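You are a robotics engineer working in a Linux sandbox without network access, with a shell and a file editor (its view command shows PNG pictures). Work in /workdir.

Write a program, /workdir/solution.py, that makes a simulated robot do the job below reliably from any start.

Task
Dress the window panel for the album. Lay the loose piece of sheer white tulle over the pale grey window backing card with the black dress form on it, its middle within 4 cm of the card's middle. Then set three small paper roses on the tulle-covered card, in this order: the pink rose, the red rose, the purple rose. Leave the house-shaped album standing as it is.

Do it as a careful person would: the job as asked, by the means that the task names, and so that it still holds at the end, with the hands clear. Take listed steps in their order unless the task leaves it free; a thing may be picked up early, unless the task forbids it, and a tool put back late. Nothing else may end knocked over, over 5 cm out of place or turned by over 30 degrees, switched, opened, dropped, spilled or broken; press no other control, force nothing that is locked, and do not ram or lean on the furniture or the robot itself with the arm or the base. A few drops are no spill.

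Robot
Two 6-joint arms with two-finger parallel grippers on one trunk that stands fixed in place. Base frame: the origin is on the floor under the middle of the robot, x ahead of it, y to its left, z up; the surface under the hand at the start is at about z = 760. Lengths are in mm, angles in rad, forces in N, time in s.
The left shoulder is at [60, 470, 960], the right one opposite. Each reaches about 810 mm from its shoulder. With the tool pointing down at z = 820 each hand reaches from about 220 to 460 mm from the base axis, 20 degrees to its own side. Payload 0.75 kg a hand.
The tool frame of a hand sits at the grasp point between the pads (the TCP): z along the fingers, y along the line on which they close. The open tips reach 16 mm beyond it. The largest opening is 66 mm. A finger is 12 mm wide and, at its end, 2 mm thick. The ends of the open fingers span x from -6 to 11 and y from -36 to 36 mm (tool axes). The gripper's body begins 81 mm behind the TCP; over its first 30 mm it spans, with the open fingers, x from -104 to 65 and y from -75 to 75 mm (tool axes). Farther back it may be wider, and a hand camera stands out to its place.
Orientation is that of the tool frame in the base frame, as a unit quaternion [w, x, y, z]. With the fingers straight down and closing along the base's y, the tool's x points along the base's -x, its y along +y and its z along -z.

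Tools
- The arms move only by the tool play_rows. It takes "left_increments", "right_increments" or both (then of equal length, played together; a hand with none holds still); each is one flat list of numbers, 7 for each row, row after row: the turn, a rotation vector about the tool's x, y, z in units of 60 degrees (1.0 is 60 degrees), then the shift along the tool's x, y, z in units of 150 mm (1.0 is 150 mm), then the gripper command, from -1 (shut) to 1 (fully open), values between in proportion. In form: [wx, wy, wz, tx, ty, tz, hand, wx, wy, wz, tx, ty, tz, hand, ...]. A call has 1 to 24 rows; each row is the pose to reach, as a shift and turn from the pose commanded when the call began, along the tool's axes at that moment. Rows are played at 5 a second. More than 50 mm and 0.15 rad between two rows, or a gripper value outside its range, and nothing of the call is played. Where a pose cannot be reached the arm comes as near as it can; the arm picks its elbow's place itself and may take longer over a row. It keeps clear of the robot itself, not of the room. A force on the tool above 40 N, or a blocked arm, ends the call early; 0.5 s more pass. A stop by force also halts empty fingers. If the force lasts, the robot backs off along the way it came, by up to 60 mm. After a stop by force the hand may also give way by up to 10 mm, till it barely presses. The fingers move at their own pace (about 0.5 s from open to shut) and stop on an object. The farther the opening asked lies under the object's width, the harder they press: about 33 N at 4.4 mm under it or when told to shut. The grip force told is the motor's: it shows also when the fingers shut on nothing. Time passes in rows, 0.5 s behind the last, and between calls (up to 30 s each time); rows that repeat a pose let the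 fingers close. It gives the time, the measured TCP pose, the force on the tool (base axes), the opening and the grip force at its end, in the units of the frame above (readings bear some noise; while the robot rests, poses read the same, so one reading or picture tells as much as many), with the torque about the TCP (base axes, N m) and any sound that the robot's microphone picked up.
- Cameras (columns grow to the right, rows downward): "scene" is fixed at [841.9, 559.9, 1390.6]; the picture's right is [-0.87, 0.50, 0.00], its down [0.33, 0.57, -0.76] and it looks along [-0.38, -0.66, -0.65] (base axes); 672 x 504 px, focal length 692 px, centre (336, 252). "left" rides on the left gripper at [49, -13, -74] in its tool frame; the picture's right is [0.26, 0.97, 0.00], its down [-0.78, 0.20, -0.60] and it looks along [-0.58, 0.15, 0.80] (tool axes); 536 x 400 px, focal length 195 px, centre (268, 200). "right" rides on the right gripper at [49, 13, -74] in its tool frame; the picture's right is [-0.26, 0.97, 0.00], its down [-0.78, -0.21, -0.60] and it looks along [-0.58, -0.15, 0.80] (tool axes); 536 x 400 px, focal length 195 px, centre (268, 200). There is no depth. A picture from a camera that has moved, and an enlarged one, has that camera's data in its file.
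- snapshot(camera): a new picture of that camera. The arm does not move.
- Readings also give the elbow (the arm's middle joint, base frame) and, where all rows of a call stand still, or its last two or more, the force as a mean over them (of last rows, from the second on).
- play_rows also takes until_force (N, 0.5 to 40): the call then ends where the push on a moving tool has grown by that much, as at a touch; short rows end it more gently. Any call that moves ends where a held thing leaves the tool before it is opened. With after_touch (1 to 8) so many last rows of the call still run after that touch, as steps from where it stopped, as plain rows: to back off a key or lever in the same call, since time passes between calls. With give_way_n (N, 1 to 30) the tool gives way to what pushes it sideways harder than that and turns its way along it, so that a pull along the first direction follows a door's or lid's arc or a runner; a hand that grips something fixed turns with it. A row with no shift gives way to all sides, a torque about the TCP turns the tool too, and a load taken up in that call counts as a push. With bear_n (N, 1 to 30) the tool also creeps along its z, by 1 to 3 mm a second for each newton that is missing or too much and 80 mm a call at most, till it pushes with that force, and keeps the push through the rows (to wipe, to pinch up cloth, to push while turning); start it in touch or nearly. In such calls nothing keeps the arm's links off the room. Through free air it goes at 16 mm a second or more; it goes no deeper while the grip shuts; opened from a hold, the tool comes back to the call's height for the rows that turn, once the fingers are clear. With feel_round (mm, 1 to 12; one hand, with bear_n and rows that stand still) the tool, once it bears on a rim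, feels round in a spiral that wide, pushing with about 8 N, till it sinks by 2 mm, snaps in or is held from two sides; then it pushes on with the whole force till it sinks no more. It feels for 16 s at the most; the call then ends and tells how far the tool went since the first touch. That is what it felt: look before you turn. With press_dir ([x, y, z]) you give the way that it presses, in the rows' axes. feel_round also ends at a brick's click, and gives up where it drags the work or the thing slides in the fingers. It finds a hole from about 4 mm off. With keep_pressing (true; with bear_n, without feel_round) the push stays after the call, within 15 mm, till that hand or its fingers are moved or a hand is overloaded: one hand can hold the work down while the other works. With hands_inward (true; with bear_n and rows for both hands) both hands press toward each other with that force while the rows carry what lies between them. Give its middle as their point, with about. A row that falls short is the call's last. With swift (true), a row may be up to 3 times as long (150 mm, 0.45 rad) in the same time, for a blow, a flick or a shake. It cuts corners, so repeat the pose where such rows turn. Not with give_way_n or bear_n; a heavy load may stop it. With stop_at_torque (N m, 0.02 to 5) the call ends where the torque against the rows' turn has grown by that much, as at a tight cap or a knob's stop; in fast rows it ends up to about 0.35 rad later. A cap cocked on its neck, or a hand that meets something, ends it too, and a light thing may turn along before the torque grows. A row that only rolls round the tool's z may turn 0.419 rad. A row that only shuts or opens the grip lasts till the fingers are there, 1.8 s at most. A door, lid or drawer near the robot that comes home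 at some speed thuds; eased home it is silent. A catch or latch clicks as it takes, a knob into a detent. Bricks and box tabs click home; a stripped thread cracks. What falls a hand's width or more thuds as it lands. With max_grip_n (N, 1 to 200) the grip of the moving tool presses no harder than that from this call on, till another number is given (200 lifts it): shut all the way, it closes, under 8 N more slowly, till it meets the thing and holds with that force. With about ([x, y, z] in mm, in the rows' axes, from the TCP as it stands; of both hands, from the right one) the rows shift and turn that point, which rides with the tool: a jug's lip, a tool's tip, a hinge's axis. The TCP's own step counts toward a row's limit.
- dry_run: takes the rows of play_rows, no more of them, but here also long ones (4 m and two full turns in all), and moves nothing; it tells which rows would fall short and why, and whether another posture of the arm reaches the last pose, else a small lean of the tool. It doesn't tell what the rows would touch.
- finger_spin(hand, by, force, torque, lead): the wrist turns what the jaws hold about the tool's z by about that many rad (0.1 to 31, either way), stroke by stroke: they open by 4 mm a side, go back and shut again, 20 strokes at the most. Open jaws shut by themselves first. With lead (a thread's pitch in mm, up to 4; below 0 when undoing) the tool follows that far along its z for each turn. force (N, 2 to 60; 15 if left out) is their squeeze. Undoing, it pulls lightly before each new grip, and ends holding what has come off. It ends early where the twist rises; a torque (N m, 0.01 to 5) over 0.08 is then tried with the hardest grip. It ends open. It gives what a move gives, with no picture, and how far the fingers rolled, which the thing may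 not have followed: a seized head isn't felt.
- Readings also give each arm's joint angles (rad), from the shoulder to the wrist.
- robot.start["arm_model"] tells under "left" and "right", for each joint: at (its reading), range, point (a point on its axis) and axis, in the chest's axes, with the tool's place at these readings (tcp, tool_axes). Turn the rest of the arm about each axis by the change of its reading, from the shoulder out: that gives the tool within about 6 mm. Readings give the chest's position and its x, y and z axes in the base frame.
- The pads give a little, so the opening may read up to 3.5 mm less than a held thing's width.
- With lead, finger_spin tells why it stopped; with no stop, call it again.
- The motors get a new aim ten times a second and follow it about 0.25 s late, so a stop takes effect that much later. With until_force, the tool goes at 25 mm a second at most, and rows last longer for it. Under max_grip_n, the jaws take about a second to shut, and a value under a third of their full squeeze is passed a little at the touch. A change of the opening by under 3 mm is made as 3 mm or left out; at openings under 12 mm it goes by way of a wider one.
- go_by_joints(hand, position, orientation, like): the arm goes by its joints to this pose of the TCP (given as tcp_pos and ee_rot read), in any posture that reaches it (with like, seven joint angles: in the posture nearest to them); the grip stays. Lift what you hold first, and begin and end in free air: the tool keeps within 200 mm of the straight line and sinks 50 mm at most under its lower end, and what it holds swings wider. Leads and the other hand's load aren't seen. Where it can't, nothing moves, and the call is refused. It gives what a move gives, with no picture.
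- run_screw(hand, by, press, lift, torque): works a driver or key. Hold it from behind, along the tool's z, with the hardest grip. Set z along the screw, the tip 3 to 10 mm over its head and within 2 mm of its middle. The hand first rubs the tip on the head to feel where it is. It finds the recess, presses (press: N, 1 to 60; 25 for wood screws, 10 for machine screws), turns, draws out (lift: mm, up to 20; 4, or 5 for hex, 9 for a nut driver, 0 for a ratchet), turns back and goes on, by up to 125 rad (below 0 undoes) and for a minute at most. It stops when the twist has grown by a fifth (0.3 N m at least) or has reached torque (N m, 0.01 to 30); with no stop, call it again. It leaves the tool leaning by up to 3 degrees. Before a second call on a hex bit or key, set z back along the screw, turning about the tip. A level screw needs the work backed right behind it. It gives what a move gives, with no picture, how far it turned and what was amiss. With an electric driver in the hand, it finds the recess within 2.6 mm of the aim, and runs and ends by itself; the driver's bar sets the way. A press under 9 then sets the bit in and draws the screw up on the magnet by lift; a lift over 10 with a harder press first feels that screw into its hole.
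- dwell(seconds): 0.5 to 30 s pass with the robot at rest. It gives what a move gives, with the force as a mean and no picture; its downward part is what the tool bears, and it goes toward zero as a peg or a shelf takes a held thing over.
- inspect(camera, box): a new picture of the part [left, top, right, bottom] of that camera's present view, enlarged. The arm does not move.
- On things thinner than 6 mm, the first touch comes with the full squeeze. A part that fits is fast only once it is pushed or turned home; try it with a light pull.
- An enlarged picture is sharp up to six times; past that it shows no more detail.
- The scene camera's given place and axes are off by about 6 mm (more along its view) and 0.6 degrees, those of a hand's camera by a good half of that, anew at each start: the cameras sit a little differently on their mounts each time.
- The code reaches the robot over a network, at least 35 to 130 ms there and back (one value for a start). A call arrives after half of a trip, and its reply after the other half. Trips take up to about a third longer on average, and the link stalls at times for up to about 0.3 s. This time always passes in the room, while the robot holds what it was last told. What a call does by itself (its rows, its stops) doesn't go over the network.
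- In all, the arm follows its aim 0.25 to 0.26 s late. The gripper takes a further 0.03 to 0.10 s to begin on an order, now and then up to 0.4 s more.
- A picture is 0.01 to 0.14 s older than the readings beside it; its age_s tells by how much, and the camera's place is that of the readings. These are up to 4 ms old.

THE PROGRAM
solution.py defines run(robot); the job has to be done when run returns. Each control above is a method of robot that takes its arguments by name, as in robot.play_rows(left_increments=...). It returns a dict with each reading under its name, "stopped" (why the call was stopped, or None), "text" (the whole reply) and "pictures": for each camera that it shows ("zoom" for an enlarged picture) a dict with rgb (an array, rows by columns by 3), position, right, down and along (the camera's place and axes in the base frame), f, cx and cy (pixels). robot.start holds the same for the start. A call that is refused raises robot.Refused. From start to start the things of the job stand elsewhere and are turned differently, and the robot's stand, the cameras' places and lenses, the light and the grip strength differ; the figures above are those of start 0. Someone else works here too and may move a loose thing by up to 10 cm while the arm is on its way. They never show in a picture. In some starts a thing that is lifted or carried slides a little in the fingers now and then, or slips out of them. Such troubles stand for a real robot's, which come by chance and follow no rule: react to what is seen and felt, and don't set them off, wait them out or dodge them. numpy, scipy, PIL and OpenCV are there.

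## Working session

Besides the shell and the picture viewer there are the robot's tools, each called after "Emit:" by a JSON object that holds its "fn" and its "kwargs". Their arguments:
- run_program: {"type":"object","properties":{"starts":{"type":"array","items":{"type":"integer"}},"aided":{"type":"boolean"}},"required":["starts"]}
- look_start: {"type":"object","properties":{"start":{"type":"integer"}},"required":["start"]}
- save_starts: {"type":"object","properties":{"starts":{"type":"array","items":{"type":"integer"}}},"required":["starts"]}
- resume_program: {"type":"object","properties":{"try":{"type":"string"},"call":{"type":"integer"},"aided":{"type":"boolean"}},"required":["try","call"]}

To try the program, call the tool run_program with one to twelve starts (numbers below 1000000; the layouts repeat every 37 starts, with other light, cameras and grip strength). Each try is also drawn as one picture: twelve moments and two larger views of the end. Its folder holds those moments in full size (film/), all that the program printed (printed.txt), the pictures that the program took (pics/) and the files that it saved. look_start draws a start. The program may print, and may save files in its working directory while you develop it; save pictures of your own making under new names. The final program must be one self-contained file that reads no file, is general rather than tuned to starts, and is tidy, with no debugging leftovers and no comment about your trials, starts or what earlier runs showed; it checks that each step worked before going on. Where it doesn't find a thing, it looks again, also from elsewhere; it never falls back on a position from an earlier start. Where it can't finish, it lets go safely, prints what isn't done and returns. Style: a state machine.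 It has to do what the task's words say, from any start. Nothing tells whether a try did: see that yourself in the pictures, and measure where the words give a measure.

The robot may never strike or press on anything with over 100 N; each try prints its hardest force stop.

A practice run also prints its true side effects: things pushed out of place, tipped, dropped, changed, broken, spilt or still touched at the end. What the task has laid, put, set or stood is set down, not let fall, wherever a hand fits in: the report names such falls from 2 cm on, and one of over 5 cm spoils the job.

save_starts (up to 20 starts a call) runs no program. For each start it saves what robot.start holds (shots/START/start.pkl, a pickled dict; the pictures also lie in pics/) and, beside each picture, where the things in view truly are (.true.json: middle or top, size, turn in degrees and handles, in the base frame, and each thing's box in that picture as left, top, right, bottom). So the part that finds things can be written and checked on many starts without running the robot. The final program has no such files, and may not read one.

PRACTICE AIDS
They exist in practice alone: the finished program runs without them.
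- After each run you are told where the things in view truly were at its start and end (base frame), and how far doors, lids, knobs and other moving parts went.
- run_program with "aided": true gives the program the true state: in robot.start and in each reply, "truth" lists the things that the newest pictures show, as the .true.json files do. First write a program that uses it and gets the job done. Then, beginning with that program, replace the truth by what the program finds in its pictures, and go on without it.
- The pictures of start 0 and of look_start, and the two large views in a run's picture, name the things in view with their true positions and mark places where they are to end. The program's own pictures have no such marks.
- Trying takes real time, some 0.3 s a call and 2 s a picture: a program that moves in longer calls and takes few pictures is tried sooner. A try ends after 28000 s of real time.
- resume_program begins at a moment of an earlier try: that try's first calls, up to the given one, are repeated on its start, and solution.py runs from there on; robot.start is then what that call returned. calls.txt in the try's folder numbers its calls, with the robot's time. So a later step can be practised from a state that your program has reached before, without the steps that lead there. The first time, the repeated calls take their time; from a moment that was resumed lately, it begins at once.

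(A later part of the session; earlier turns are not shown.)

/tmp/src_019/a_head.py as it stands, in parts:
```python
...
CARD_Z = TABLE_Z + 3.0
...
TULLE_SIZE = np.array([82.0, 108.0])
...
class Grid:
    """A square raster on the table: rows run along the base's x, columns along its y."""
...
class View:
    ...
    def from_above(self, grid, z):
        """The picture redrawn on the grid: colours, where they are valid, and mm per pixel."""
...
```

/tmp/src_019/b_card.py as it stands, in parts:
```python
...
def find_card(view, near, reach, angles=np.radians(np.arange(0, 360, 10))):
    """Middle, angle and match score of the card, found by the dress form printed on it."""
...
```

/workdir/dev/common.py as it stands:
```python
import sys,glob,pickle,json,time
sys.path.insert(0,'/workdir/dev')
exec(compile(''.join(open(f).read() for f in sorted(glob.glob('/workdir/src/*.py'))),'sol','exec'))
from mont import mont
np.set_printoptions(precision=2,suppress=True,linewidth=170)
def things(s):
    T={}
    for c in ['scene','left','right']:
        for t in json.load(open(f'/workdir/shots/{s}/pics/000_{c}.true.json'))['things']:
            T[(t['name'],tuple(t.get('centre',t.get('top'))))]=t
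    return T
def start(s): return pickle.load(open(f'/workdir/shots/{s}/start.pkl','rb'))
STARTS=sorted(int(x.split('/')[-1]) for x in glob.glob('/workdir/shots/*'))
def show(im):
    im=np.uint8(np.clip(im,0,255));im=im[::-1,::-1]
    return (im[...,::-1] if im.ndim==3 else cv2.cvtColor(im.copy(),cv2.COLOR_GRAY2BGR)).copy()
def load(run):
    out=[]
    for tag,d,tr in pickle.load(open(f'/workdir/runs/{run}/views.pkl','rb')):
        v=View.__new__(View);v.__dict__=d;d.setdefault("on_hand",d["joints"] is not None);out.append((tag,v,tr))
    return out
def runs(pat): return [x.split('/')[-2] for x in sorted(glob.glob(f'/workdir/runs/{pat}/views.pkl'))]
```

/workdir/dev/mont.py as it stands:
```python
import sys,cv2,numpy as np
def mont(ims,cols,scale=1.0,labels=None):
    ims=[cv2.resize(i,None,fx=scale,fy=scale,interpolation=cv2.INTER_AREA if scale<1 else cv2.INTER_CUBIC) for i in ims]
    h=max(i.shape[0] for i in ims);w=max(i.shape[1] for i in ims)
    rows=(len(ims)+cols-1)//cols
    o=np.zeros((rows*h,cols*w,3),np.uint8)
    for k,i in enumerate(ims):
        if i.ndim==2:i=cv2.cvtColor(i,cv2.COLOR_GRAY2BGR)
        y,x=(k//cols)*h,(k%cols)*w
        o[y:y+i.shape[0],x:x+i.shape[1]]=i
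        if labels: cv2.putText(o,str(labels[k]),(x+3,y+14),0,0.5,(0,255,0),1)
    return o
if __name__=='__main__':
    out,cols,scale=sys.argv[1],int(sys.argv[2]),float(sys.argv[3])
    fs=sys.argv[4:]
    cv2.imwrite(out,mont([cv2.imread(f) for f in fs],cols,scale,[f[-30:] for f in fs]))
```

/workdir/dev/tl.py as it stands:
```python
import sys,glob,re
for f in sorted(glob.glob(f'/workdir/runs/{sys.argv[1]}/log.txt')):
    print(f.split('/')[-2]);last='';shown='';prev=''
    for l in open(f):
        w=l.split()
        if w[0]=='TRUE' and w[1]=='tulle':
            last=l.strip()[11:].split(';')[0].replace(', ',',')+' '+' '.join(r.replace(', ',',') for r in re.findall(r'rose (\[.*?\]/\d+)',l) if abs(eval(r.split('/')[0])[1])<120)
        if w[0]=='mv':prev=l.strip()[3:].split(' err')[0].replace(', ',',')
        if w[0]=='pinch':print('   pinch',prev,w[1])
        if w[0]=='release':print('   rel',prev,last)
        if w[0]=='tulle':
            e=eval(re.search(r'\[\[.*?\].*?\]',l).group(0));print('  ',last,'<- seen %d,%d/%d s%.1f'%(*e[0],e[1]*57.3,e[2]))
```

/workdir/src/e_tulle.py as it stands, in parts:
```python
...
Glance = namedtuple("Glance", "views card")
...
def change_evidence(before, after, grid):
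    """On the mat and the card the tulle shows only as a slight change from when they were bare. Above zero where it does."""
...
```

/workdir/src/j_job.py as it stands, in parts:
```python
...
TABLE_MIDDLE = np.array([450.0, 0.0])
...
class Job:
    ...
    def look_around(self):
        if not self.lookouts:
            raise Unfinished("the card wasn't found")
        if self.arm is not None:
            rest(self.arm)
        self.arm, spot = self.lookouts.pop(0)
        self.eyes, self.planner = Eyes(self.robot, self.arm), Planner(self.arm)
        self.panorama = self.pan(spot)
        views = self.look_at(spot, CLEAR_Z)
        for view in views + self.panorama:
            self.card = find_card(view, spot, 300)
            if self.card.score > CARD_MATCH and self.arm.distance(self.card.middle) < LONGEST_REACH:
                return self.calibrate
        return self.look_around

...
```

Emit:
{"fn": "run_program", "kwargs": {"starts": [0,1,3,4,102,103], "aided": true}}

```text
start 0: the program ran to its end; ended at 1116 s after 824 calls; force stops 0; side effects: none; picture: runs/030_start0/film.png
truly, at the start (base frame, mm): tulle piece middle [304.0, 17.0, 763.0], its own corners [[258.0, 71.0, 760.0], [266.0, -36.0, 760.0], [348.0, -36.0, 760.0], [340.0, 71.0, 760.0]], 100% lying open; window backing top [467.0, 22.0, 763.0], turned -92.0 degrees; paper rose middle [415.0, 207.0, 764.0], turned 115.0 degrees; paper rose middle [546.0, 249.0, 764.0], turned 24.0 degrees; paper rose middle [457.0, 311.0, 764.0], turned -127.0 degrees; mini album middle [611.0, -225.0, 866.0], turned -86.0 degrees; large tulle bow middle [570.0, -175.0, 956.0], its own corners [[566.0, -233.0, 946.0], [568.0, -162.0, 978.0], [565.0, -146.0, 923.0], [573.0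, -121.0, 932.0]], 31% lying open; window backing middle [467.0, 22.0, 762.0], turned -90.0 degrees; large tulle bow knot middle [579.0, -179.0, 954.0], turned to -0.1 degrees (shut 0.0, open 188.0); small tulle bow middle [566.0, -265.0, 969.0], its own corners [[558.0, -241.0, 995.0], [560.0, -262.0, 999.0], [558.0, -286.0, 994.0], [559.0, -231.0, 987.0]], 23% lying open; small tulle bow knot middle [570.0, -266.0, 954.0], turned to -0.0 degrees (shut 0.0, open 188.0); album cover middle [558.0, -220.0, 860.0], turned to 24.8 degrees (shut 0.0, open 255.0); striped album page middle [590.0, -219.0, 847.0], turned to 8.5 degrees (shut 0.0, open 255.0); flowered album page middle [595.0, -223.0, 850.0], turned to 9.6 degrees (shut 0.0, open 255.0); craft mat top [527.0, -68.0, 761.0], turned -90.0 degrees; dotted album page middle [613.0, -224.0, 850.0], turned to 2.7 degrees (shut 0.0, open 255.0)
truly, at the end (base frame, mm): tulle piece middle [412.0, 27.0, 766.0], its own corners [[389.0, 93.0, 766.0], [361.0, -11.0, 761.0], [438.0, -36.0, 767.0], [459.0, 57.0, 764.0]], 99% lying open; window backing top [482.0, 29.0, 763.0], turned -91.0 degrees; paper rose middle [415.0, 205.0, 764.0], turned -2.0 degrees; paper rose middle [547.0, 248.0, 764.0], turned 64.0 degrees; paper rose middle [455.0, 311.0, 764.0], turned -96.0 degrees; mini album middle [613.0, -222.0, 866.0], turned -87.0 degrees; small tulle bow middle [567.0, -261.0, 969.0], its own corners [[559.0, -237.0, 995.0], [561.0, -258.0, 998.0], [558.0, -282.0, 994.0], [560.0, -227.0, 986.0]], 23% lying open; small tulle bow knot middle [571.0, -262.0, 954.0], turned to -0.1 degrees (shut 0.0, open 188.0); album cover middle [560.0, -216.0, 860.0], turned to 25.4 degrees (shut 0.0, open 255.0); large tulle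 bow knot middle [582.0, -175.0, 954.0], turned to -0.2 degrees (shut 0.0, open 188.0); large tulle bow middle [574.0, -171.0, 955.0], its own corners [[567.0, -229.0, 946.0], [571.0, -159.0, 977.0], [568.0, -143.0, 923.0], [577.0, -118.0, 931.0]], 33% lying open; flowered album page middle [598.0, -220.0, 850.0], turned to 9.5 degrees (shut 0.0, open 255.0); striped album page middle [593.0, -216.0, 847.0], turned to 7.2 degrees (shut 0.0, open 255.0); dotted album page middle [615.0, -222.0, 850.0], turned to 1.8 degrees (shut 0.0, open 255.0)
truly, parts that move: large tulle bow knot turns from 0 (shut) to 188 (open) degrees: -0.1 at the start, -0.2 to -0.1 on the way, -0.2 at the end; small tulle bow knot turns from 0 (shut) to 188 (open) degrees: -0 at the start, -0.1 to -0 on the way, -0.1 at the end; album cover turns from 0 (shut) to 255 (open) degrees: 24.8 at the start, 24.8 to 25.4 on the way, 25.4 at the end; striped album page turns from 0 (shut) to 255 (open) degrees: 8.5 at the start, 7.2 to 8.5 on the way, 7.2 at the end; flowered album page turns from 0 (shut) to 255 (open) degrees: 9.6 at the start, 9.5 to 9.6 on the way, 9.5 at the end; dotted album page turns from 0 (shut) to 255 (open) degrees: 2.7 at the start, 1.8 to 2.7 on the way, 1.8 at the end; desk lamp head turns from 0 (shut) to 50 (open) degrees: 0 at the start, 0 to 0 on the way, 0 at the end
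Not done: lay the tulle, set the pink rose, set the red rose, set the purple rose (the step 'choose step' keeps failing).

start 1: the program ran to its end; ended at 352 s after 250 calls; force stops 0; side effects: none; picture: runs/030_start1/film.png
truly, at the start (base frame, mm): tulle piece middle [304.0, -33.0, 763.0], its own corners [[258.0, 21.0, 760.0], [266.0, -86.0, 760.0], [348.0, -86.0, 760.0], [340.0, 21.0, 760.0]], 100% lying open; window backing top [467.0, -28.0, 763.0], turned -92.0 degrees; paper rose middle [395.0, 247.0, 764.0], turned 130.0 degrees; paper rose middle [576.0, 232.0, 764.0], turned 71.0 degrees; paper rose middle [411.0, 131.0, 764.0], turned 77.0 degrees; mini album middle [626.0, -254.0, 866.0], turned 63.0 degrees; large tulle bow knot middle [630.0, -310.0, 954.0], turned to -0.2 degrees (shut 0.0, open 188.0); large tulle bow middle [636.0, -318.0, 956.0], its own corners [[669.0, -271.0, 946.0], [631.0, -330.0, 978.0], [626.0, -345.0, 923.0], [606.0, -363.0, 932.0]], 32% lying open; craft mat top [527.0, -118.0, 761.0], turned -90.0 degrees; dotted album page middle [625.0, -254.0, 850.0], turned to 2.8 degrees (shut 0.0, open 255.0); window backing middle [467.0, -28.0, 762.0], turned -90.0 degrees; small tulle bow middle [686.0, -243.0, 969.0], its own corners [[680.0, -267.0, 995.0], [689.0, -249.0, 999.0], [703.0, -229.0, 994.0], [674.0, -276.0, 987.0]], 23% lying open; small tulle bow knot middle [682.0, -240.0, 954.0], turned to -0.1 degrees (shut 0.0, open 188.0); flowered album page middle [639.0, -264.0, 850.0], turned to 9.6 degrees (shut 0.0, open 255.0); striped album page middle [641.0, -270.0, 847.0], turned to 8.5 degrees (shut 0.0, open 255.0); album cover middle [669.0, -285.0, 860.0], turned to 24.8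 degrees (shut 0.0, open 255.0)
truly, at the end (base frame, mm): tulle piece middle [471.0, -20.0, 767.0], its own corners [[432.0, 38.0, 764.0], [434.0, -70.0, 763.0], [494.0, -79.0, 764.0], [514.0, 26.0, 763.0]], 92% lying open; window backing top [467.0, -29.0, 763.0], turned -92.0 degrees; paper rose middle [457.0, 7.0, 768.0], turned -170.0 degrees; paper rose middle [457.0, -30.0, 768.0], turned 18.0 degrees; paper rose middle [442.0, -13.0, 768.0], turned 89.0 degrees; mini album middle [626.0, -254.0, 866.0], turned 63.0 degrees; large tulle bow middle [636.0, -318.0, 956.0], its own corners [[669.0, -271.0, 946.0], [632.0, -330.0, 978.0], [626.0, -346.0, 923.0], [607.0, -363.0, 932.0]], 32% lying open; large tulle bow knot middle [630.0, -310.0, 954.0], turned to -0.2 degrees (shut 0.0, open 188.0); dotted album page middle [624.0, -254.0, 850.0], turned to 2.5 degrees (shut 0.0, open 255.0); flowered album page middle [639.0, -264.0, 850.0], turned to 9.5 degrees (shut 0.0, open 255.0); striped album page middle [641.0, -270.0, 847.0], turned to 8.2 degrees (shut 0.0, open 255.0); small tulle bow middle [686.0, -243.0, 969.0], its own corners [[680.0, -268.0, 995.0], [689.0, -249.0, 999.0], [703.0, -229.0, 994.0], [674.0, -276.0, 987.0]], 23% lying open; album cover middle [669.0, -285.0, 860.0], turned to 25.0 degrees (shut 0.0, open 255.0); small tulle bow knot middle [682.0, -240.0, 954.0], turned to -0.1 degrees (shut 0.0, open 188.0)
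truly, parts that move: large tulle bow knot turns from 0 (shut) to 188 (open) degrees: -0.2 at the start, -0.2 to -0.2 on the way, -0.2 at the end; dotted album page turns from 0 (shut) to 255 (open) degrees: 2.8 at the start, 2.5 to 2.8 on the way, 2.5 at the end; small tulle bow knot turns from 0 (shut) to 188 (open) degrees: -0.1 at the start, -0.1 to -0.1 on the way, -0.1 at the end; flowered album page turns from 0 (shut) to 255 (open) degrees: 9.6 at the start, 9.5 to 9.6 on the way, 9.5 at the end; striped album page turns from 0 (shut) to 255 (open) degrees: 8.5 at the start, 8.2 to 8.5 on the way, 8.2 at the end; album cover turns from 0 (shut) to 255 (open) degrees: 24.8 at the start, 24.8 to 25 on the way, 25 at the end; striped photo flap turns from 0 (shut) to 165 (open) degrees: 0 at the start, 0 to 0 on the way, 0 at the end; desk lamp head turns from 0 (shut) to 50 (open) degrees: 0 at the start, 0 to 0 on the way, 0 at the end

start 3: the program ran to its end; ended at 327 s after 229 calls; force stops 0; side effects: rose tipped; picture: runs/030_start3/film.png
truly, at the start (base frame, mm): tulle piece middle [304.0, 17.0, 763.0], its own corners [[258.0, 71.0, 760.0], [266.0, -36.0, 760.0], [348.0, -36.0, 760.0], [340.0, 71.0, 760.0]], 100% lying open; window backing top [467.0, 22.0, 763.0], turned -92.0 degrees; paper rose middle [472.0, 304.0, 764.0], turned -159.0 degrees; paper rose middle [607.0, 309.0, 764.0], turned -89.0 degrees; paper rose middle [406.0, 295.0, 764.0], turned 49.0 degrees; mini album middle [632.0, -172.0, 866.0], turned 58.0 degrees; window backing middle [467.0, 22.0, 762.0], turned -90.0 degrees; craft mat top [527.0, -68.0, 761.0], turned -90.0 degrees; large tulle bow knot middle [630.0, -228.0, 954.0],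 turned to -0.2 degrees (shut 0.0, open 188.0); large tulle bow middle [634.0, -237.0, 956.0], its own corners [[673.0, -193.0, 946.0], [629.0, -248.0, 978.0], [622.0, -263.0, 923.0], [601.0, -278.0, 932.0]], 33% lying open; dotted album page middle [630.0, -172.0, 850.0], turned to 2.7 degrees (shut 0.0, open 255.0); flowered album page middle [643.0, -184.0, 850.0], turned to 9.6 degrees (shut 0.0, open 255.0); striped album page middle [645.0, -190.0, 847.0], turned to 8.5 degrees (shut 0.0, open 255.0); small tulle bow knot middle [689.0, -164.0, 954.0], turned to -0.1 degrees (shut 0.0, open 188.0); small tulle bow middle [692.0, -167.0, 969.0], its own corners [[684.0, -191.0, 995.0], [695.0, -173.0, 999.0], [711.0, -154.0, 994.0], [677.0, -198.0, 987.0]], 23% lying open; album cover middle [671.0, -207.0, 860.0], turned to 24.8 degrees (shut 0.0, open 255.0)
truly, at the end (base frame, mm): tulle piece middle [474.0, 25.0, 766.0], its own corners [[441.0, 88.0, 764.0], [430.0, -20.0, 763.0], [497.0, -36.0, 764.0], [521.0, 67.0, 763.0]], 100% lying open; window backing top [474.0, 23.0, 763.0], turned -92.0 degrees; paper rose middle [467.0, 59.0, 768.0], turned -153.0 degrees; paper rose middle [484.0, 51.0, 773.0], turned -118.0 degrees; paper rose middle [431.0, 51.0, 767.0], turned 98.0 degrees; mini album middle [632.0, -172.0, 866.0], turned 58.0 degrees; window frame middle [554.0, 605.0, 761.0], turned -93.0 degrees; large tulle bow middle [635.0, -237.0, 956.0], its own corners [[673.0, -193.0, 946.0], [629.0, -248.0, 978.0], [622.0, -263.0, 923.0], [601.0, -279.0, 932.0]], 33% lying open; large tulle bow knot middle [630.0, -228.0, 954.0], turned to -0.2 degrees (shut 0.0, open 188.0)
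truly, parts that move: large tulle bow knot turns from 0 (shut) to 188 (open) degrees: -0.2 at the start, -0.2 to -0.2 on the way, -0.2 at the end; dotted album page turns from 0 (shut) to 255 (open) degrees: 2.7 at the start, 2.5 to 2.7 on the way, 2.5 at the end; flowered album page turns from 0 (shut) to 255 (open) degrees: 9.6 at the start, 9.5 to 9.6 on the way, 9.5 at the end; striped album page turns from 0 (shut) to 255 (open) degrees: 8.5 at the start, 8.2 to 8.5 on the way, 8.2 at the end; small tulle bow knot turns from 0 (shut) to 188 (open) degrees: -0.1 at the start, -0.1 to -0.1 on the way, -0.1 at the end; album cover turns from 0 (shut) to 255 (open) degrees: 24.8 at the start, 24.8 to 25 on the way, 25 at the end; desk lamp head turns from 0 (shut) to 50 (open) degrees: 0 at the start, 0 to 0 on the way, 0 at the end
Not done: set the purple rose (the purple rose is lost).

start 4: the program ran to its end; ended at 374 s after 261 calls; force stops 0; side effects: none; picture: runs/030_start4/film.png
truly, at the start (base frame, mm): tulle piece middle [304.0, 17.0, 763.0], its own corners [[258.0, 71.0, 760.0], [266.0, -36.0, 760.0], [348.0, -36.0, 760.0], [340.0, 71.0, 760.0]], 100% lying open; window backing top [467.0, 22.0, 763.0], turned -92.0 degrees; paper rose middle [388.0, 286.0, 764.0], turned 136.0 degrees; paper rose middle [573.0, 373.0, 764.0], turned -46.0 degrees; paper rose middle [296.0, 250.0, 764.0], turned -98.0 degrees; mini album middle [630.0, -195.0, 866.0], turned 53.0 degrees; craft mat top [527.0, -68.0, 761.0], turned -90.0 degrees; window backing middle [467.0, 22.0, 762.0], turned -90.0 degrees; large tulle bow knot middle [623.0, -251.0, 954.0], turned to -0.2 degrees (shut 0.0, open 188.0); dotted album page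 middle [628.0, -195.0, 850.0], turned to 2.7 degrees (shut 0.0, open 255.0); large tulle bow middle [627.0, -260.0, 956.0], its own corners [[669.0, -219.0, 946.0], [621.0, -271.0, 978.0], [613.0, -285.0, 923.0], [590.0, -298.0, 932.0]], 32% lying open; flowered album page middle [640.0, -207.0, 850.0], turned to 9.6 degrees (shut 0.0, open 255.0); striped album page middle [642.0, -214.0, 847.0], turned to 8.4 degrees (shut 0.0, open 255.0); small tulle bow knot middle [688.0, -192.0, 954.0], turned to -0.1 degrees (shut 0.0, open 188.0); small tulle bow middle [690.0, -195.0, 969.0], its own corners [[681.0, -218.0, 995.0], [693.0, -201.0, 999.0], [710.0, -184.0, 994.0], [673.0, -225.0, 987.0]], 24% lying open; album cover middle [666.0, -233.0, 860.0], turned to 24.8 degrees (shut 0.0, open 255.0)
truly, at the end (base frame, mm): tulle piece middle [477.0, 27.0, 769.0], its own corners [[438.0, 84.0, 764.0], [441.0, -23.0, 763.0], [508.0, -30.0, 768.0], [516.0, 72.0, 782.0]], 95% lying open; window backing top [467.0, 23.0, 763.0], turned -92.0 degrees; paper rose middle [439.0, 52.0, 769.0], turned 179.0 degrees; paper rose middle [456.0, 17.0, 769.0], turned -87.0 degrees; paper rose middle [467.0, -12.0, 768.0], turned -59.0 degrees; mini album middle [630.0, -195.0, 866.0], turned 53.0 degrees; large tulle bow middle [627.0, -260.0, 956.0], its own corners [[669.0, -220.0, 946.0], [621.0, -271.0, 977.0], [613.0, -285.0, 923.0], [590.0, -299.0, 932.0]], 33% lying open; large tulle bow knot middle [623.0, -251.0, 954.0], turned to -0.2 degrees (shut 0.0, open 188.0); window frame middle [554.0, 605.0, 761.0], turned -93.0 degrees
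truly, parts that move: large tulle bow knot turns from 0 (shut) to 188 (open) degrees: -0.2 at the start, -0.2 to -0.2 on the way, -0.2 at the end; dotted album page turns from 0 (shut) to 255 (open) degrees: 2.7 at the start, 2.4 to 2.7 on the way, 2.4 at the end; flowered album page turns from 0 (shut) to 255 (open) degrees: 9.6 at the start, 9.5 to 9.6 on the way, 9.5 at the end; striped album page turns from 0 (shut) to 255 (open) degrees: 8.4 at the start, 8 to 8.4 on the way, 8 at the end; small tulle bow knot turns from 0 (shut) to 188 (open) degrees: -0.1 at the start, -0.1 to -0.1 on the way, -0.1 at the end; album cover turns from 0 (shut) to 255 (open) degrees: 24.8 at the start, 24.8 to 25 on the way, 25 at the end; desk lamp head turns from 0 (shut) to 50 (open) degrees: 0 at the start, 0 to 0 on the way, 0 at the end

start 102: the program ran to its end; ended at 358 s after 247 calls; force stops 0; side effects: rose tipped; picture: runs/030_start102/film.png
truly, at the start (base frame, mm): tulle piece middle [304.0, 17.0, 763.0], its own corners [[258.0, 71.0, 760.0], [266.0, -36.0, 760.0], [348.0, -36.0, 760.0], [340.0, 71.0, 760.0]], 100% lying open; window backing top [467.0, 22.0, 763.0], turned -92.0 degrees; paper rose middle [360.0, 183.0, 764.0], turned -160.0 degrees; paper rose middle [522.0, 205.0, 764.0], turned -178.0 degrees; paper rose middle [376.0, 327.0, 764.0], turned -131.0 degrees; mini album middle [527.0, -234.0, 866.0], turned 122.0 degrees; album twine middle [484.0, -138.0, 861.0]; small tulle bow middle [548.0, -178.0, 969.0], its own corners [[566.0, -195.0, 995.0], [555.0, -178.0, 999.0], [546.0, -155.0, 994.0], [570.0, -205.0, 987.0]], 24% lying open; small tulle bow knot middle [544.0, -179.0, 954.0], turned to -0.1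 degrees (shut 0.0, open 188.0); window backing middle [467.0, 22.0, 762.0], turned -90.0 degrees; dotted album page middle [526.0, -236.0, 850.0], turned to 2.8 degrees (shut 0.0, open 255.0); flowered album page middle [542.0, -229.0, 850.0], turned to 9.6 degrees (shut 0.0, open 255.0); striped album page middle [548.0, -230.0, 847.0], turned to 8.5 degrees (shut 0.0, open 255.0); large tulle bow knot middle [576.0, -260.0, 954.0], turned to -0.2 degrees (shut 0.0, open 188.0); album cover middle [576.0, -214.0, 860.0], turned to 24.8 degrees (shut 0.0, open 255.0); craft mat top [527.0, -68.0, 761.0], turned -90.0 degrees
truly, at the end (base frame, mm): tulle piece middle [469.0, 30.0, 769.0], its own corners [[428.0, 86.0, 764.0], [433.0, -20.0, 777.0], [505.0, -24.0, 775.0], [509.0, 76.0, 764.0]], 94% lying open; window backing top [468.0, 23.0, 763.0], turned -92.0 degrees; paper rose middle [460.0, 53.0, 768.0], turned -141.0 degrees; paper rose middle [457.0, 25.0, 770.0], turned 167.0 degrees; paper rose middle [370.0, 279.0, 764.0], turned -83.0 degrees; mini album middle [527.0, -233.0, 866.0], turned 122.0 degrees; large tulle bow middle [587.0, -259.0, 956.0], its own corners [[564.0, -205.0, 946.0], [595.0, -268.0, 978.0], [605.0, -281.0, 923.0], [609.0, -307.0, 932.0]], 30% lying open; dotted album page middle [526.0, -234.0, 850.0], turned to 2.6 degrees (shut 0.0, open 255.0); small tulle bow middle [549.0, -176.0, 969.0], its own corners [[567.0, -194.0, 995.0], [556.0, -176.0, 999.0], [546.0, -154.0, 994.0], [571.0, -204.0, 987.0]], 22% lying open; small tulle bow knot middle [545.0, -178.0, 954.0], turned to -0.1 degrees (shut 0.0, open 188.0); flowered album page middle [542.0, -228.0, 850.0], turned to 9.5 degrees (shut 0.0, open 255.0); striped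 album page middle [549.0, -229.0, 847.0], turned to 8.1 degrees (shut 0.0, open 255.0); album cover middle [576.0, -213.0, 860.0], turned to 24.9 degrees (shut 0.0, open 255.0); album twine middle [485.0, -137.0, 861.0]
truly, parts that move: small tulle bow knot turns from 0 (shut) to 188 (open) degrees: -0.1 at the start, -0.1 to -0.1 on the way, -0.1 at the end; dotted album page turns from 0 (shut) to 255 (open) degrees: 2.8 at the start, 2.6 to 2.8 on the way, 2.6 at the end; flowered album page turns from 0 (shut) to 255 (open) degrees: 9.6 at the start, 9.5 to 9.6 on the way, 9.5 at the end; striped album page turns from 0 (shut) to 255 (open) degrees: 8.5 at the start, 8.1 to 8.5 on the way, 8.1 at the end; large tulle bow knot turns from 0 (shut) to 188 (open) degrees: -0.2 at the start, -0.2 to -0.2 on the way, -0.2 at the end; album cover turns from 0 (shut) to 255 (open) degrees: 24.8 at the start, 24.8 to 24.9 on the way, 24.9 at the end; pink photo flap turns from 0 (shut) to 165 (open) degrees: -0 at the start, -0 to -0 on the way, -0 at the end; striped photo flap turns from 0 (shut) to 165 (open) degrees: 0 at the start, 0 to 0 on the way, 0 at the end
Not done: set the purple rose (the purple rose is lost).

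start 103: the program ran to its end; ended at 325 s after 224 calls; force stops 0; side effects: none; picture: runs/030_start103/film.png
truly, at the start (base frame, mm): tulle piece middle [304.0, 17.0, 763.0], its own corners [[258.0, 71.0, 760.0], [266.0, -36.0, 760.0], [348.0, -36.0, 760.0], [340.0, 71.0, 760.0]], 100% lying open; window backing top [467.0, 22.0, 763.0], turned -92.0 degrees; paper rose middle [445.0, 265.0, 764.0], turned -2.0 degrees; paper rose middle [641.0, 332.0, 764.0], turned 47.0 degrees; paper rose middle [404.0, 221.0, 764.0], turned -94.0 degrees; mini album middle [625.0, -136.0, 866.0], turned 143.0 degrees; album twine middle [551.0, -62.0, 861.0]; small tulle bow knot middle [622.0, -79.0, 954.0], turned to -0.1 degrees (shut 0.0, open 188.0); small tulle bow middle [625.0, -76.0, 969.0], its own corners [[648.0, -86.0, 995.0], [632.0, -73.0, 999.0], [615.0, -56.0, 994.0], [655.0, -93.0, 987.0]], 22% lying open; dotted album page middle [625.0, -138.0, 850.0], turned to 2.8 degrees (shut 0.0, open 255.0); craft mat top [527.0, -68.0, 761.0], turned -90.0 degrees; flowered album page middle [638.0, -126.0, 850.0], turned to 9.6 degrees (shut 0.0, open 255.0); window backing middle [467.0, 22.0, 762.0], turned -90.0 degrees; striped album page middle [644.0, -124.0, 847.0], turned to 8.4 degrees (shut 0.0, open 255.0); large tulle bow knot middle [681.0, -143.0, 954.0], turned to -0.2 degrees (shut 0.0, open 188.0); album cover middle [664.0, -100.0, 860.0], turned to 24.8 degrees (shut 0.0, open 255.0)
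truly, at the end (base frame, mm): tulle piece middle [480.0, 20.0, 767.0], its own corners [[449.0, 84.0, 764.0], [435.0, -24.0, 763.0], [503.0, -41.0, 768.0], [527.0, 60.0, 762.0]], 96% lying open; window backing top [467.0, 20.0, 763.0], turned -92.0 degrees; paper rose middle [463.0, 54.0, 768.0], turned 1.0 degrees; paper rose middle [452.0, 30.0, 768.0], turned 12.0 degrees; paper rose middle [452.0, -7.0, 768.0], turned -83.0 degrees; mini album middle [625.0, -137.0, 866.0], turned 143.0 degrees
truly, parts that move: small tulle bow knot turns from 0 (shut) to 188 (open) degrees: -0.1 at the start, -0.1 to -0.1 on the way, -0.1 at the end; dotted album page turns from 0 (shut) to 255 (open) degrees: 2.8 at the start, 2.6 to 2.8 on the way, 2.6 at the end; flowered album page turns from 0 (shut) to 255 (open) degrees: 9.6 at the start, 9.5 to 9.6 on the way, 9.5 at the end; striped album page turns from 0 (shut) to 255 (open) degrees: 8.4 at the start, 8 to 8.4 on the way, 8 at the end; large tulle bow knot turns from 0 (shut) to 188 (open) degrees: -0.2 at the start, -0.2 to -0.2 on the way, -0.2 at the end; album cover turns from 0 (shut) to 255 (open) degrees: 24.8 at the start, 24.8 to 24.9 on the way, 24.9 at the end; striped photo flap turns from 0 (shut) to 165 (open) degrees: 0 at the start, 0 to 0 on the way, 0 at the end; desk lamp head turns from 0 (shut) to 50 (open) degrees: 0 at the start, 0 to 0 on the way, 0 at the end
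```

```bash
cd /workdir; python dev/brief.py '030*' | cut -c1-900; python dev/tl.py '030_start0' | head -30 | cut -c1-130
```

```text
030_start0 NB [0.25, 0.5]  LA CAL t2/-47 (440 T) t1/-48 ST LT (s0.74 d162) PT (0.0 z760.72) LT (s0.65 d153) PT (0.0 z760.76) LT (s0.62 d152) PT (1.5 z760.62) LAY NB slip LT (s0.74 d136) PT (1.6 z760.59) LAY LT (s2.34 d3) SORT ? ?  PICK g19.2 SET NB slip r790.76 FIND ?  PICK g18.8 SET r771.08 CHK (s1.98 d3)  PICK g19.1 SET NB slip r790.64 FIND ?  PICK g18.8 SET r772.5 CHK (s1.9 d6)  PICK g18.9 SET NB slip r791.24 FIND ?  PICK g18.8 SET r772.93 CHK (s1.86 d13)  PICK g19.2 SET r769.93 CHK (s0.72 d13)  PICK g18.8 SET r760.92 CHK (s1.13 d39)  PICK g19.5 SET r759.87 CHK (s0.99 d44)  PICK g19.2 SET r760.65 CHK (s0.91 d60)  LT (s1.02 d60) PT (1.5 z761.91) LAY NB slip LT (s1.79 d6)  PICK g19.3 SET r773.24 CHK (s0.96 d68)  PICK g19.1 SET r760.91 CHK (s0.95 d66)  LT (s1.7 d7)  PICK g18.9 SET r773.37 CHK (s0.96 d66)  PICK g18.8 SET r760.98 CHK (s0.96 d63)  LT (s1.74 d8)  PICK g18.8 SET r772.87 CHK (

030_start1 NB [0.45, 0.85]  LA CAL t1/-50 (450 T) t1/-51 ST LT (s0.72 d164) PT (0.3 z760.18) LT (s0.69 d155) PT (1.6 z760.28) LAY NB slip LT (s0.86 d97) PT (1.6 z761.63) LAY LT (s2.06 d0) SORT ? ?  PICK g19.5 SET NB slip r790.29 CHK (s2.1 d0)  PICK g19.2 SET r773.25 CHK (s1.93 d3)  PICK g19.2 SET NB slip r791.84 CHK (s1.9 d3)  PICK g18.3 SET r770.81 CHK (s1.59 d3)  PICK g18.9 SET NB slip r791.49 CHK (s1.61 d3)  | maxerr [4, 4, 9]  

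030_start102 NB [0.55, 0.3]  LA CAL t1/-47 (458 T) t1/-47 ST LT (s0.82 d164) PT (1.6 z762.18) LAY NB slip LT (s0.93 d80) PT (1.6 z762.89) LAY LT (s1.97 d1) SORT ? ?  PICK g19.5 SET NB slip r792.12 FIND ? ?  PICK g19.5 SET r772.28 CHK (s1.88 d0)  PICK g18.7 SET NB slip r789.59 FIND ?  PICK g18.7 SET r771.51 CHK (s1.84 d0)  PICK g18.7 SET HALT[stopped in row 5 (left hand): the held thing left the tool; the commanded pose is now the ] NB slip r791.67 FIND ? ? ? ? ? ? ? ? ? ? ? ? | maxerr [4, 4, 7] Not done: set the purple rose (the purple rose is lost). 

030_start103 NB [-1, 0.65]  LA CAL t18/-47 (445 T) t16/-47 ST LT (s0.6 d164) PT (1.6 z760.5) LAY LAY LT (s2.22 d7) SORT ? ?  PICK g19.6 SET NB slip r790.71 FIND ?  PICK g19.3 SET r771.94 CHK (s1.95 d8)  PICK g19.3 SET NB slip r792.24 FIND ?  PICK g19.6 SET r771.91 CHK (s1.92 d8)  PICK g19.6 SET NB slip r791.19 CHK (s1.91 d8)  PICK g18.9 SET r772.64 CHK (s1.45 d9)  | maxerr [4, 3, 8]  

030_start3 NB [0.65, 0.93]  LA CAL t1/-47 (462 T) t1/-47 ST LT (s0.77 d164) PT (2.0 z759.03) LAY NB slip LT (s1.13 d77) PT (1.6 z761.23) LAY LT (s1.92 d4) SORT ? ?  PICK g19.1 SET NB slip r789.13 CHK (s1.93 d4)  PICK g18.7 SET r771.89 CHK (s1.78 d6)  PICK FIND ?  PICK g19.1 SET NB slip r793.03 CHK (s1.75 d5)  PICK g18.7 SET NB slip r791.13 CHK (s1.54 d5) FIND ? ? ? ? ? ? ? ? ? ? | maxerr [3, 5, 7] Not done: set the purple rose (the purple rose is lost). 

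030_start4 NB [0.35, 0.75]  LA CAL t1/-48 (452 T) t2/-48 ST LT (s0.73 d164) PT (1.5 z761.01) LAY NB slip LT (s0.8 d124) PT (1.9 z762.09) LAY LT (s2.19 d4) SORT ? ?  PICK g19.4 SET NB slip r790.91 CHK (s2.23 d5)  PICK FIND ?  PICK g19.4 SET r772.34 CHK (s1.91 d5)  PICK g19.0 SET NB slip r790.44 CHK (s1.93 d5)  PICK g19.4 SET r769.57 CHK (s1.57 d6)  PICK g19.4 SET NB slip r790.91 CHK (s1.58 d6)  PICK g19.4 SET r772.31 CHK (s1.14 d6)  | maxerr [4, 4, 10]  

030_start0
   [304,17,763] top 766 open 10 rot 4  <- seen 300,16/5 s0.7
   pinch [313.5,-5.8,755.0] [-85.0,23.0] 0.0
   [320,18,763] top 767 open 10 rot 8  <- seen 309,16/0 s0.7
   pinch [319.7,-6.5,752.5] [-90.0,23.0] 0.0
   [319,20,763] top 766 open 10 rot 2  <- seen 311,17/0 s0.6
   pinch [326.6,17.7,755.0] [-90.0,23.0] 1.5
   [330,10,766] top 781 open 10 rot -6  <- seen 328,7/-5 s0.7
   pinch [343.1,6.6,752.5] [-95.0,23.0] 1.6
   [466,25,772] top 786 open 0.92 rot -4  <- seen 466,19/0 s2.3
   rel [439.3,100.0,791.0] [-57.2,21.6] [466,25,772] top 786 open 0.92 rot -4 
   rel [452.1,49.0,771.3] [-48.0,23.0] [471,27,773] top 786 open 0.94 rot -5 [453,55,775]/4
   [471,27,772] top 787 open 0.93 rot -5 [453,55,769]/8 <- seen 466,19/-14 s2.0
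   rel [490.3,107.5,791.0] [-46.9,23.0] [471,27,772] top 787 open 0.93 rot -5 [453,55,769]/8
   rel [455.3,23.3,772.0] [-48.0,23.0] [473,29,772] top 788 open 0.94 rot -6 [454,56,769]/8 [453,34,777]/1
   [472,29,771] top 785 open 0.94 rot -5 [455,56,769]/9 [453,34,768]/5 <- seen 466,16/-25 s1.9
   rel [449.4,124.1,791.0] [-52.9,21.4] [472,29,771] top 785 open 0.94 rot -5 [455,56,769]/9 [453,34,768]/5
   rel [444.9,-2.5,775.6] [-48.0,23.0] [475,31,771] top 785 open 0.94 rot -7 [457,59,769]/9 [455,37,768]/5 [443,5,777]/3
   [475,31,770] top 788 open 0.94 rot -6 [457,59,769]/11 [455,37,768]/3 [443,5,768]/2 <- seen 478,13/-5 s1.9
   rel [456.8,-10.1,772.6] [-48.0,27.0] [454,29,768] top 795 open 0.96 rot -26 [447,61,769]/13 [438,43,768]/1 [459,-7,773]/1
   [453,29,769] top 792 open 0.96 rot -28 [448,60,769]/13 [438,42,768]/1 [467,-5,771]/33 <- seen 478,13/-9 s0.7
   rel [455.8,308.7,762.0] [-22.3,15.0] [455,35,769] top 786 open 0.97 rot -35 [452,67,769]/12 [440,49,768]/3
   [455,35,769] top 786 open 0.97 rot -35 [452,67,769]/12 [440,49,768]/3 <- seen 438,5/0 s1.1
   rel [545.6,245.3,761.3] [-24.9,23.0] [449,37,770] top 785 open 0.96 rot -36 [445,69,768]/8
   [449,37,770] top 785 open 0.96 rot -36 [445,69,768]/8 <- seen 433,5/0 s1.0
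   rel [414.7,203.5,761.0] [-37.0,15.0] [404,35,771] top 788 open 0.96 rot -52 
   [404,35,771] top 788 open 0.96 rot -52  <- seen 411,13/9 s0.9
   [404,35,771] top 788 open 0.96 rot -52  <- seen 410,16/9 s1.0
   pinch [426.0,17.3,756.5] [-80.0,27.0] 1.5
   [403,27,766] top 775 open 10 rot -25  <- seen 486,24/0 s1.8
```

```bash
cd /workdir; for s in 0 1 3 4 102 103; do echo == $s; grep -A3 'NB slip' runs/030_start$s/log.txt | grep -E '^  card' | head -1 | cut -c1-150; awk '/NB slip/{f=1} f&&/TRUE.*rose/{n++; if(n==2){print; f=0;n=0}}' runs/030_start$s/log.txt | grep -o 'rose \[[^;]*' | grep -vE '/[0-9]$' | tr '\n' ' '; echo; done; grep -A12 'STATE lay_tulle' runs/030_start103/log.txt | grep -E 'card \[\[|STATE' | cut -c1-150; grep -E 'STATE|TRUE|NB' runs/030_start3/log.txt | tail -32 | cut -c1-170
```

```text
== 0
  card [[[464.0, 19.0], -0.01, 0.94], [[463.0, 20.0], -0.01, 0.93]] [[463.0, 20.0], -0.01, 0.95]

== 1
  card [[[462.0, -30.0], -0.01, 0.95], [[462.0, -30.0], -0.01, 0.94]] [[462.0, -30.0], -0.01, 0.95]
rose [457, -29, 774]/11 
== 3
  card [[[464.0, 26.0], 0.0, 0.95], [[465.0, 27.0], -0.03, 0.95]] [[464.0, 26.0], 0.0, 0.95]
rose [484, 51, 773]/18 rose [431, 51, 767]/177 
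== 4
  card [[[460.0, 24.0], -0.01, 0.95], [[459.0, 24.0], -0.01, 0.94]] [[459.0, 24.0], -0.01, 0.94]
rose [440, 50, 769]/17 rose [439, 52, 769]/14 rose [455, 17, 769]/10 
== 102
  card [[[476.0, 24.0], -0.03, 0.94], [[500.0, -22.0], 3.1, 0.86]] [[475.0, 24.0], -0.0, 0.95]
rose [457, 25, 770]/13 rose [370, 279, 764]/180 
== 103

STATE lay_tulle
  card [[[626.0, -7.0], -0.89, 0.71], [[463.0, 21.0], 0.01, 0.96]] [[443.0, 76.0], -0.02, 0.95]
STATE lay_tulle
  card [[[463.0, 21.0], -0.02, 0.92], [[463.0, 21.0], -0.02, 0.91]] [[463.0, 21.0], 0.01, 0.96]
STATE locate_tulle
  card [[[462.0, 21.0], -0.02, 0.91], [[463.0, 21.0], -0.02, 0.91]] [[463.0, 21.0], 0.01, 0.96]
STATE sort_roses
STATE choose_step
STATE pick_rose
STATE set_rose
NB slip
    TRUE tulle [469, 22, 769] top 781 open 0.97 rot -10; rose [467, 89, 765]/0; rose [607, 309, 764]/0; rose [406, 295, 764]/0; card [472, 21]
STATE check_panel
STATE choose_step
STATE pick_rose
STATE set_rose
    TRUE tulle [474, 25, 769] top 781 open 0.98 rot -9; rose [467, 59, 776]/4; rose [607, 309, 764]/0; rose [406, 295, 764]/0; card [474, 23]
STATE check_panel
    TRUE tulle [474, 25, 767] top 780 open 0.99 rot -9; rose [467, 59, 768]/3; rose [607, 309, 764]/0; rose [406, 295, 764]/0; card [474, 23]
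STATE choose_step
STATE pick_rose
    TRUE tulle [474, 25, 767] top 780 open 0.99 rot -9; rose [467, 59, 768]/3; rose [655, 269, 764]/0; rose [406, 295, 764]/0; card [474, 23]
STATE find_rose
STATE choose_step
STATE pick_rose
STATE set_rose
NB slip
    TRUE tulle [474, 25, 766] top 780 open 10 rot -9; rose [467, 59, 768]/3; rose [484, 51, 773]/15; rose [406, 295, 764]/0; card [474, 23]
STATE check_panel
STATE choose_step
STATE pick_rose
STATE set_rose
NB slip
    TRUE tulle [474, 25, 766] top 779 open 10 rot -9; rose [467, 59, 768]/2; rose [484, 51, 773]/18; rose [431, 51, 767]/177; card [474, 23]
STATE check_panel
STATE find_rose
    TRUE tulle [474, 25, 766] top 779 open 10 rot -9; rose [467, 59, 768]/2; rose [484, 51, 773]/18; rose [431, 51, 767]/177; rose [629, 733, 768]/0
    TRUE tulle [474, 25, 766] top 779 open 10 rot -9; rose [467, 59, 768]/2; rose [484, 51, 773]/18; rose [431, 51, 767]/177
```

```bash
cd /workdir; for r in 030_start3 030_start0 030_start103 025_start0 027_start97; do echo $r; awk '/STATE/{s=$2} /NB slip/{s=s"*"} /TRUE.*card/{match($0,/card \[[^]]*\]/);c=substr($0,RSTART+5,RLENGTH-5); match($0,/tulle \[[^]]*\]/);t=substr($0,RSTART+6,RLENGTH-6); if(c!=p){printf "%s c%s t%s; ", s,c,t;p=c}}' runs/$r/log.txt | sed 's/, /,/g' | cut -c1-900; echo; done; grep -n 'TRUE' runs/030_start0/log.txt | sed -n '20,44p' | sed 's/, /,/g' | cut -c1-150
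```

```text
030_start3
look_around c[467,22] t[304,17,763]; locate_tulle c[472,21] t[400,18,772]; set_rose c[474,23] t[474,25,769]; 

030_start0
look_around c[467,22] t[304,17,763]; lay_tulle c[467,21] t[476,23,791]; set_rose c[471,24] t[471,27,773]; set_rose c[473,25] t[473,29,772]; set_rose c[475,28] t[475,31,771]; set_rose c[473,29] t[404,35,771]; lay_tulle* c[484,29] t[403,27,766]; set_rose c[483,29] t[403,27,766]; set_rose c[483,30] t[412,27,766]; set_rose c[483,29] t[412,27,766]; set_rose c[483,30] t[412,27,766]; set_rose c[482,30] t[412,27,766]; set_rose c[482,29] t[412,27,766]; 

030_start103
look_around c[467,22] t[304,17,763]; set_rose c[467,21] t[480,21,768]; set_rose c[467,20] t[480,20,768]; 

025_start0
look_around c[467,22] t[304,17,763]; 

027_start97
look_around c[467,22] t[304,17,763]; 

371:    TRUE tulle [455,35,769] top 786 open 0.97 rot -35; rose [452,67,769]/12; rose [440,49,768]/3; rose [456,312,765]/3; card [475,28]
376:    TRUE tulle [455,35,769] top 786 open 0.97 rot -35; rose [452,67,769]/12; rose [440,49,768]/3; rose [455,311,764]/0; card [475,28]
401:    TRUE tulle [449,37,770] top 785 open 0.96 rot -36; rose [445,69,768]/8; rose [546,248,764]/3; rose [455,311,764]/0; card [475,28]
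406:    TRUE tulle [449,37,770] top 785 open 0.96 rot -36; rose [445,69,768]/8; rose [547,248,764]/0; rose [455,311,764]/0; card [475,28]
430:    TRUE tulle [404,35,771] top 788 open 0.96 rot -52; rose [418,206,765]/6; rose [547,248,764]/0; rose [455,311,764]/0; card [473,29]
435:    TRUE tulle [404,35,771] top 788 open 0.96 rot -52; rose [418,206,764]/0; rose [547,248,764]/0; rose [455,311,764]/0; card [473,29]
461:    TRUE tulle [403,27,766] top 775 open 10 rot -25; rose [418,206,764]/0; rose [547,248,764]/0; rose [455,311,764]/0; card [484,29]
495:    TRUE tulle [403,27,766] top 775 open 10 rot -25; rose [474,56,778]/4; rose [547,248,764]/0; rose [455,311,764]/0; card [484,29]
500:    TRUE tulle [403,27,766] top 775 open 10 rot -25; rose [474,56,767]/0; rose [547,248,764]/0; rose [455,311,764]/0; card [484,29]
525:    TRUE tulle [403,27,766] top 775 open 10 rot -25; rose [416,208,765]/0; rose [547,248,764]/0; rose [455,311,764]/0; card [483,29]
530:    TRUE tulle [403,27,766] top 775 open 10 rot -25; rose [416,208,764]/0; rose [547,248,764]/0; rose [455,311,764]/0; card [483,29]
559:    TRUE tulle [403,27,766] top 775 open 10 rot -25; rose [474,59,778]/4; rose [547,248,764]/0; rose [455,311,764]/0; card [483,29]
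564:    TRUE tulle [403,27,766] top 775 open 10 rot -25; rose [475,59,767]/0; rose [547,248,764]/0; rose [455,311,764]/0; card [483,29]
589:    TRUE tulle [412,27,766] top 776 open 0.99 rot -15; rose [416,203,765]/0; rose [547,248,764]/0; rose [455,311,764]/0; card [483,29]
594:    TRUE tulle [412,27,766] top 776 open 0.99 rot -15; rose [415,203,764]/0; rose [547,248,764]/0; rose [455,311,764]/0; card [483,29]
624:    TRUE tulle [412,27,766] top 776 open 0.99 rot -15; rose [473,60,778]/4; rose [547,248,764]/0; rose [455,311,764]/0; card [483,29]
629:    TRUE tulle [412,27,766] top 776 open 0.99 rot -15; rose [473,60,767]/0; rose [547,248,764]/0; rose [455,311,764]/0; card [483,29]
654:    TRUE tulle [412,27,766] top 776 open 0.99 rot -15; rose [419,206,765]/1; rose [547,248,764]/0; rose [455,311,764]/0; card [483,30]
659:    TRUE tulle [412,27,766] top 776 open 0.99 rot -15; rose [419,206,764]/0; rose [547,248,764]/0; rose [455,311,764]/0; card [483,30]
688:    TRUE tulle [412,27,766] top 776 open 0.99 rot -15; rose [476,57,777]/5; rose [547,248,764]/0; rose [455,311,764]/0; card [483,30]
693:    TRUE tulle [412,27,766] top 776 open 0.99 rot -15; rose [476,56,767]/0; rose [547,248,764]/0; rose [455,311,764]/0; card [483,30]
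719:    TRUE tulle [412,27,766] top 776 open 0.99 rot -15; rose [417,207,766]/0; rose [547,248,764]/0; rose [455,311,764]/0; card [483,29]
724:    TRUE tulle [412,27,766] top 776 open 0.99 rot -15; rose [416,207,764]/0; rose [547,248,764]/0; rose [455,311,764]/0; card [483,29]
753:    TRUE tulle [412,27,766] top 776 open 0.99 rot -15; rose [471,59,778]/4; rose [547,248,764]/0; rose [455,311,764]/0; card [483,29]
758:    TRUE tulle [412,27,766] top 776 open 0.99 rot -15; rose [471,59,767]/0; rose [547,248,764]/0; rose [455,311,764]/0; card [483,29]
```

```bash
cd /workdir/dev; cat > t_ev.py <<'E'
from common import *
L=load('030_start0')
cal=[v for t,v,_ in L if t.startswith('calibrate')][-2:]
c0=find_card(cal[0],TABLE_MIDDLE,200);bare=Glance(cal,c0)
idx=[i for i,(t,v,_) in enumerate(L) if t=='locate_tulle']
i=idx[-2];V=[L[i][1],L[i+1][1]];c=find_card(V[0],c0.middle,100);print(c0,c)
ims=[];lab=[]
for half in(190,):
    g=Grid(c.middle-[60,0],half,1.5)
    for k in(0,1):
        ims+=[show(cal[k].from_above(g,CARD_Z)[0]),show(V[k].from_above(g,CARD_Z)[0])];lab+=['bare','now']
        e=change_evidence(Glance([cal[k]],c0),Glance([V[k]],c),g)/(g.step**2/(0.5*TULLE_SIZE.prod()))
        ims.append(show(128+60*e));lab.append('ev')
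        g2=Grid(c.middle,115,1.5);e=change_evidence(Glance([cal[k]],c0),Glance([V[k]],c),g2)/(g.step**2/(0.5*TULLE_SIZE.prod()))
        ims.append(show(np.pad(128+60*e,50)));lab.append('ev115')
cv2.imwrite('m1.png',mont(ims,4,1.0,lab))
E
python t_ev.py
```

```text
Sheet(middle=array([464.,  20.]), angle=np.float64(-0.02617993877991509), score=0.9459936618804932) Sheet(middle=array([480.,  29.]), angle=np.float64(0.0), score=0.9420921206474304)
```

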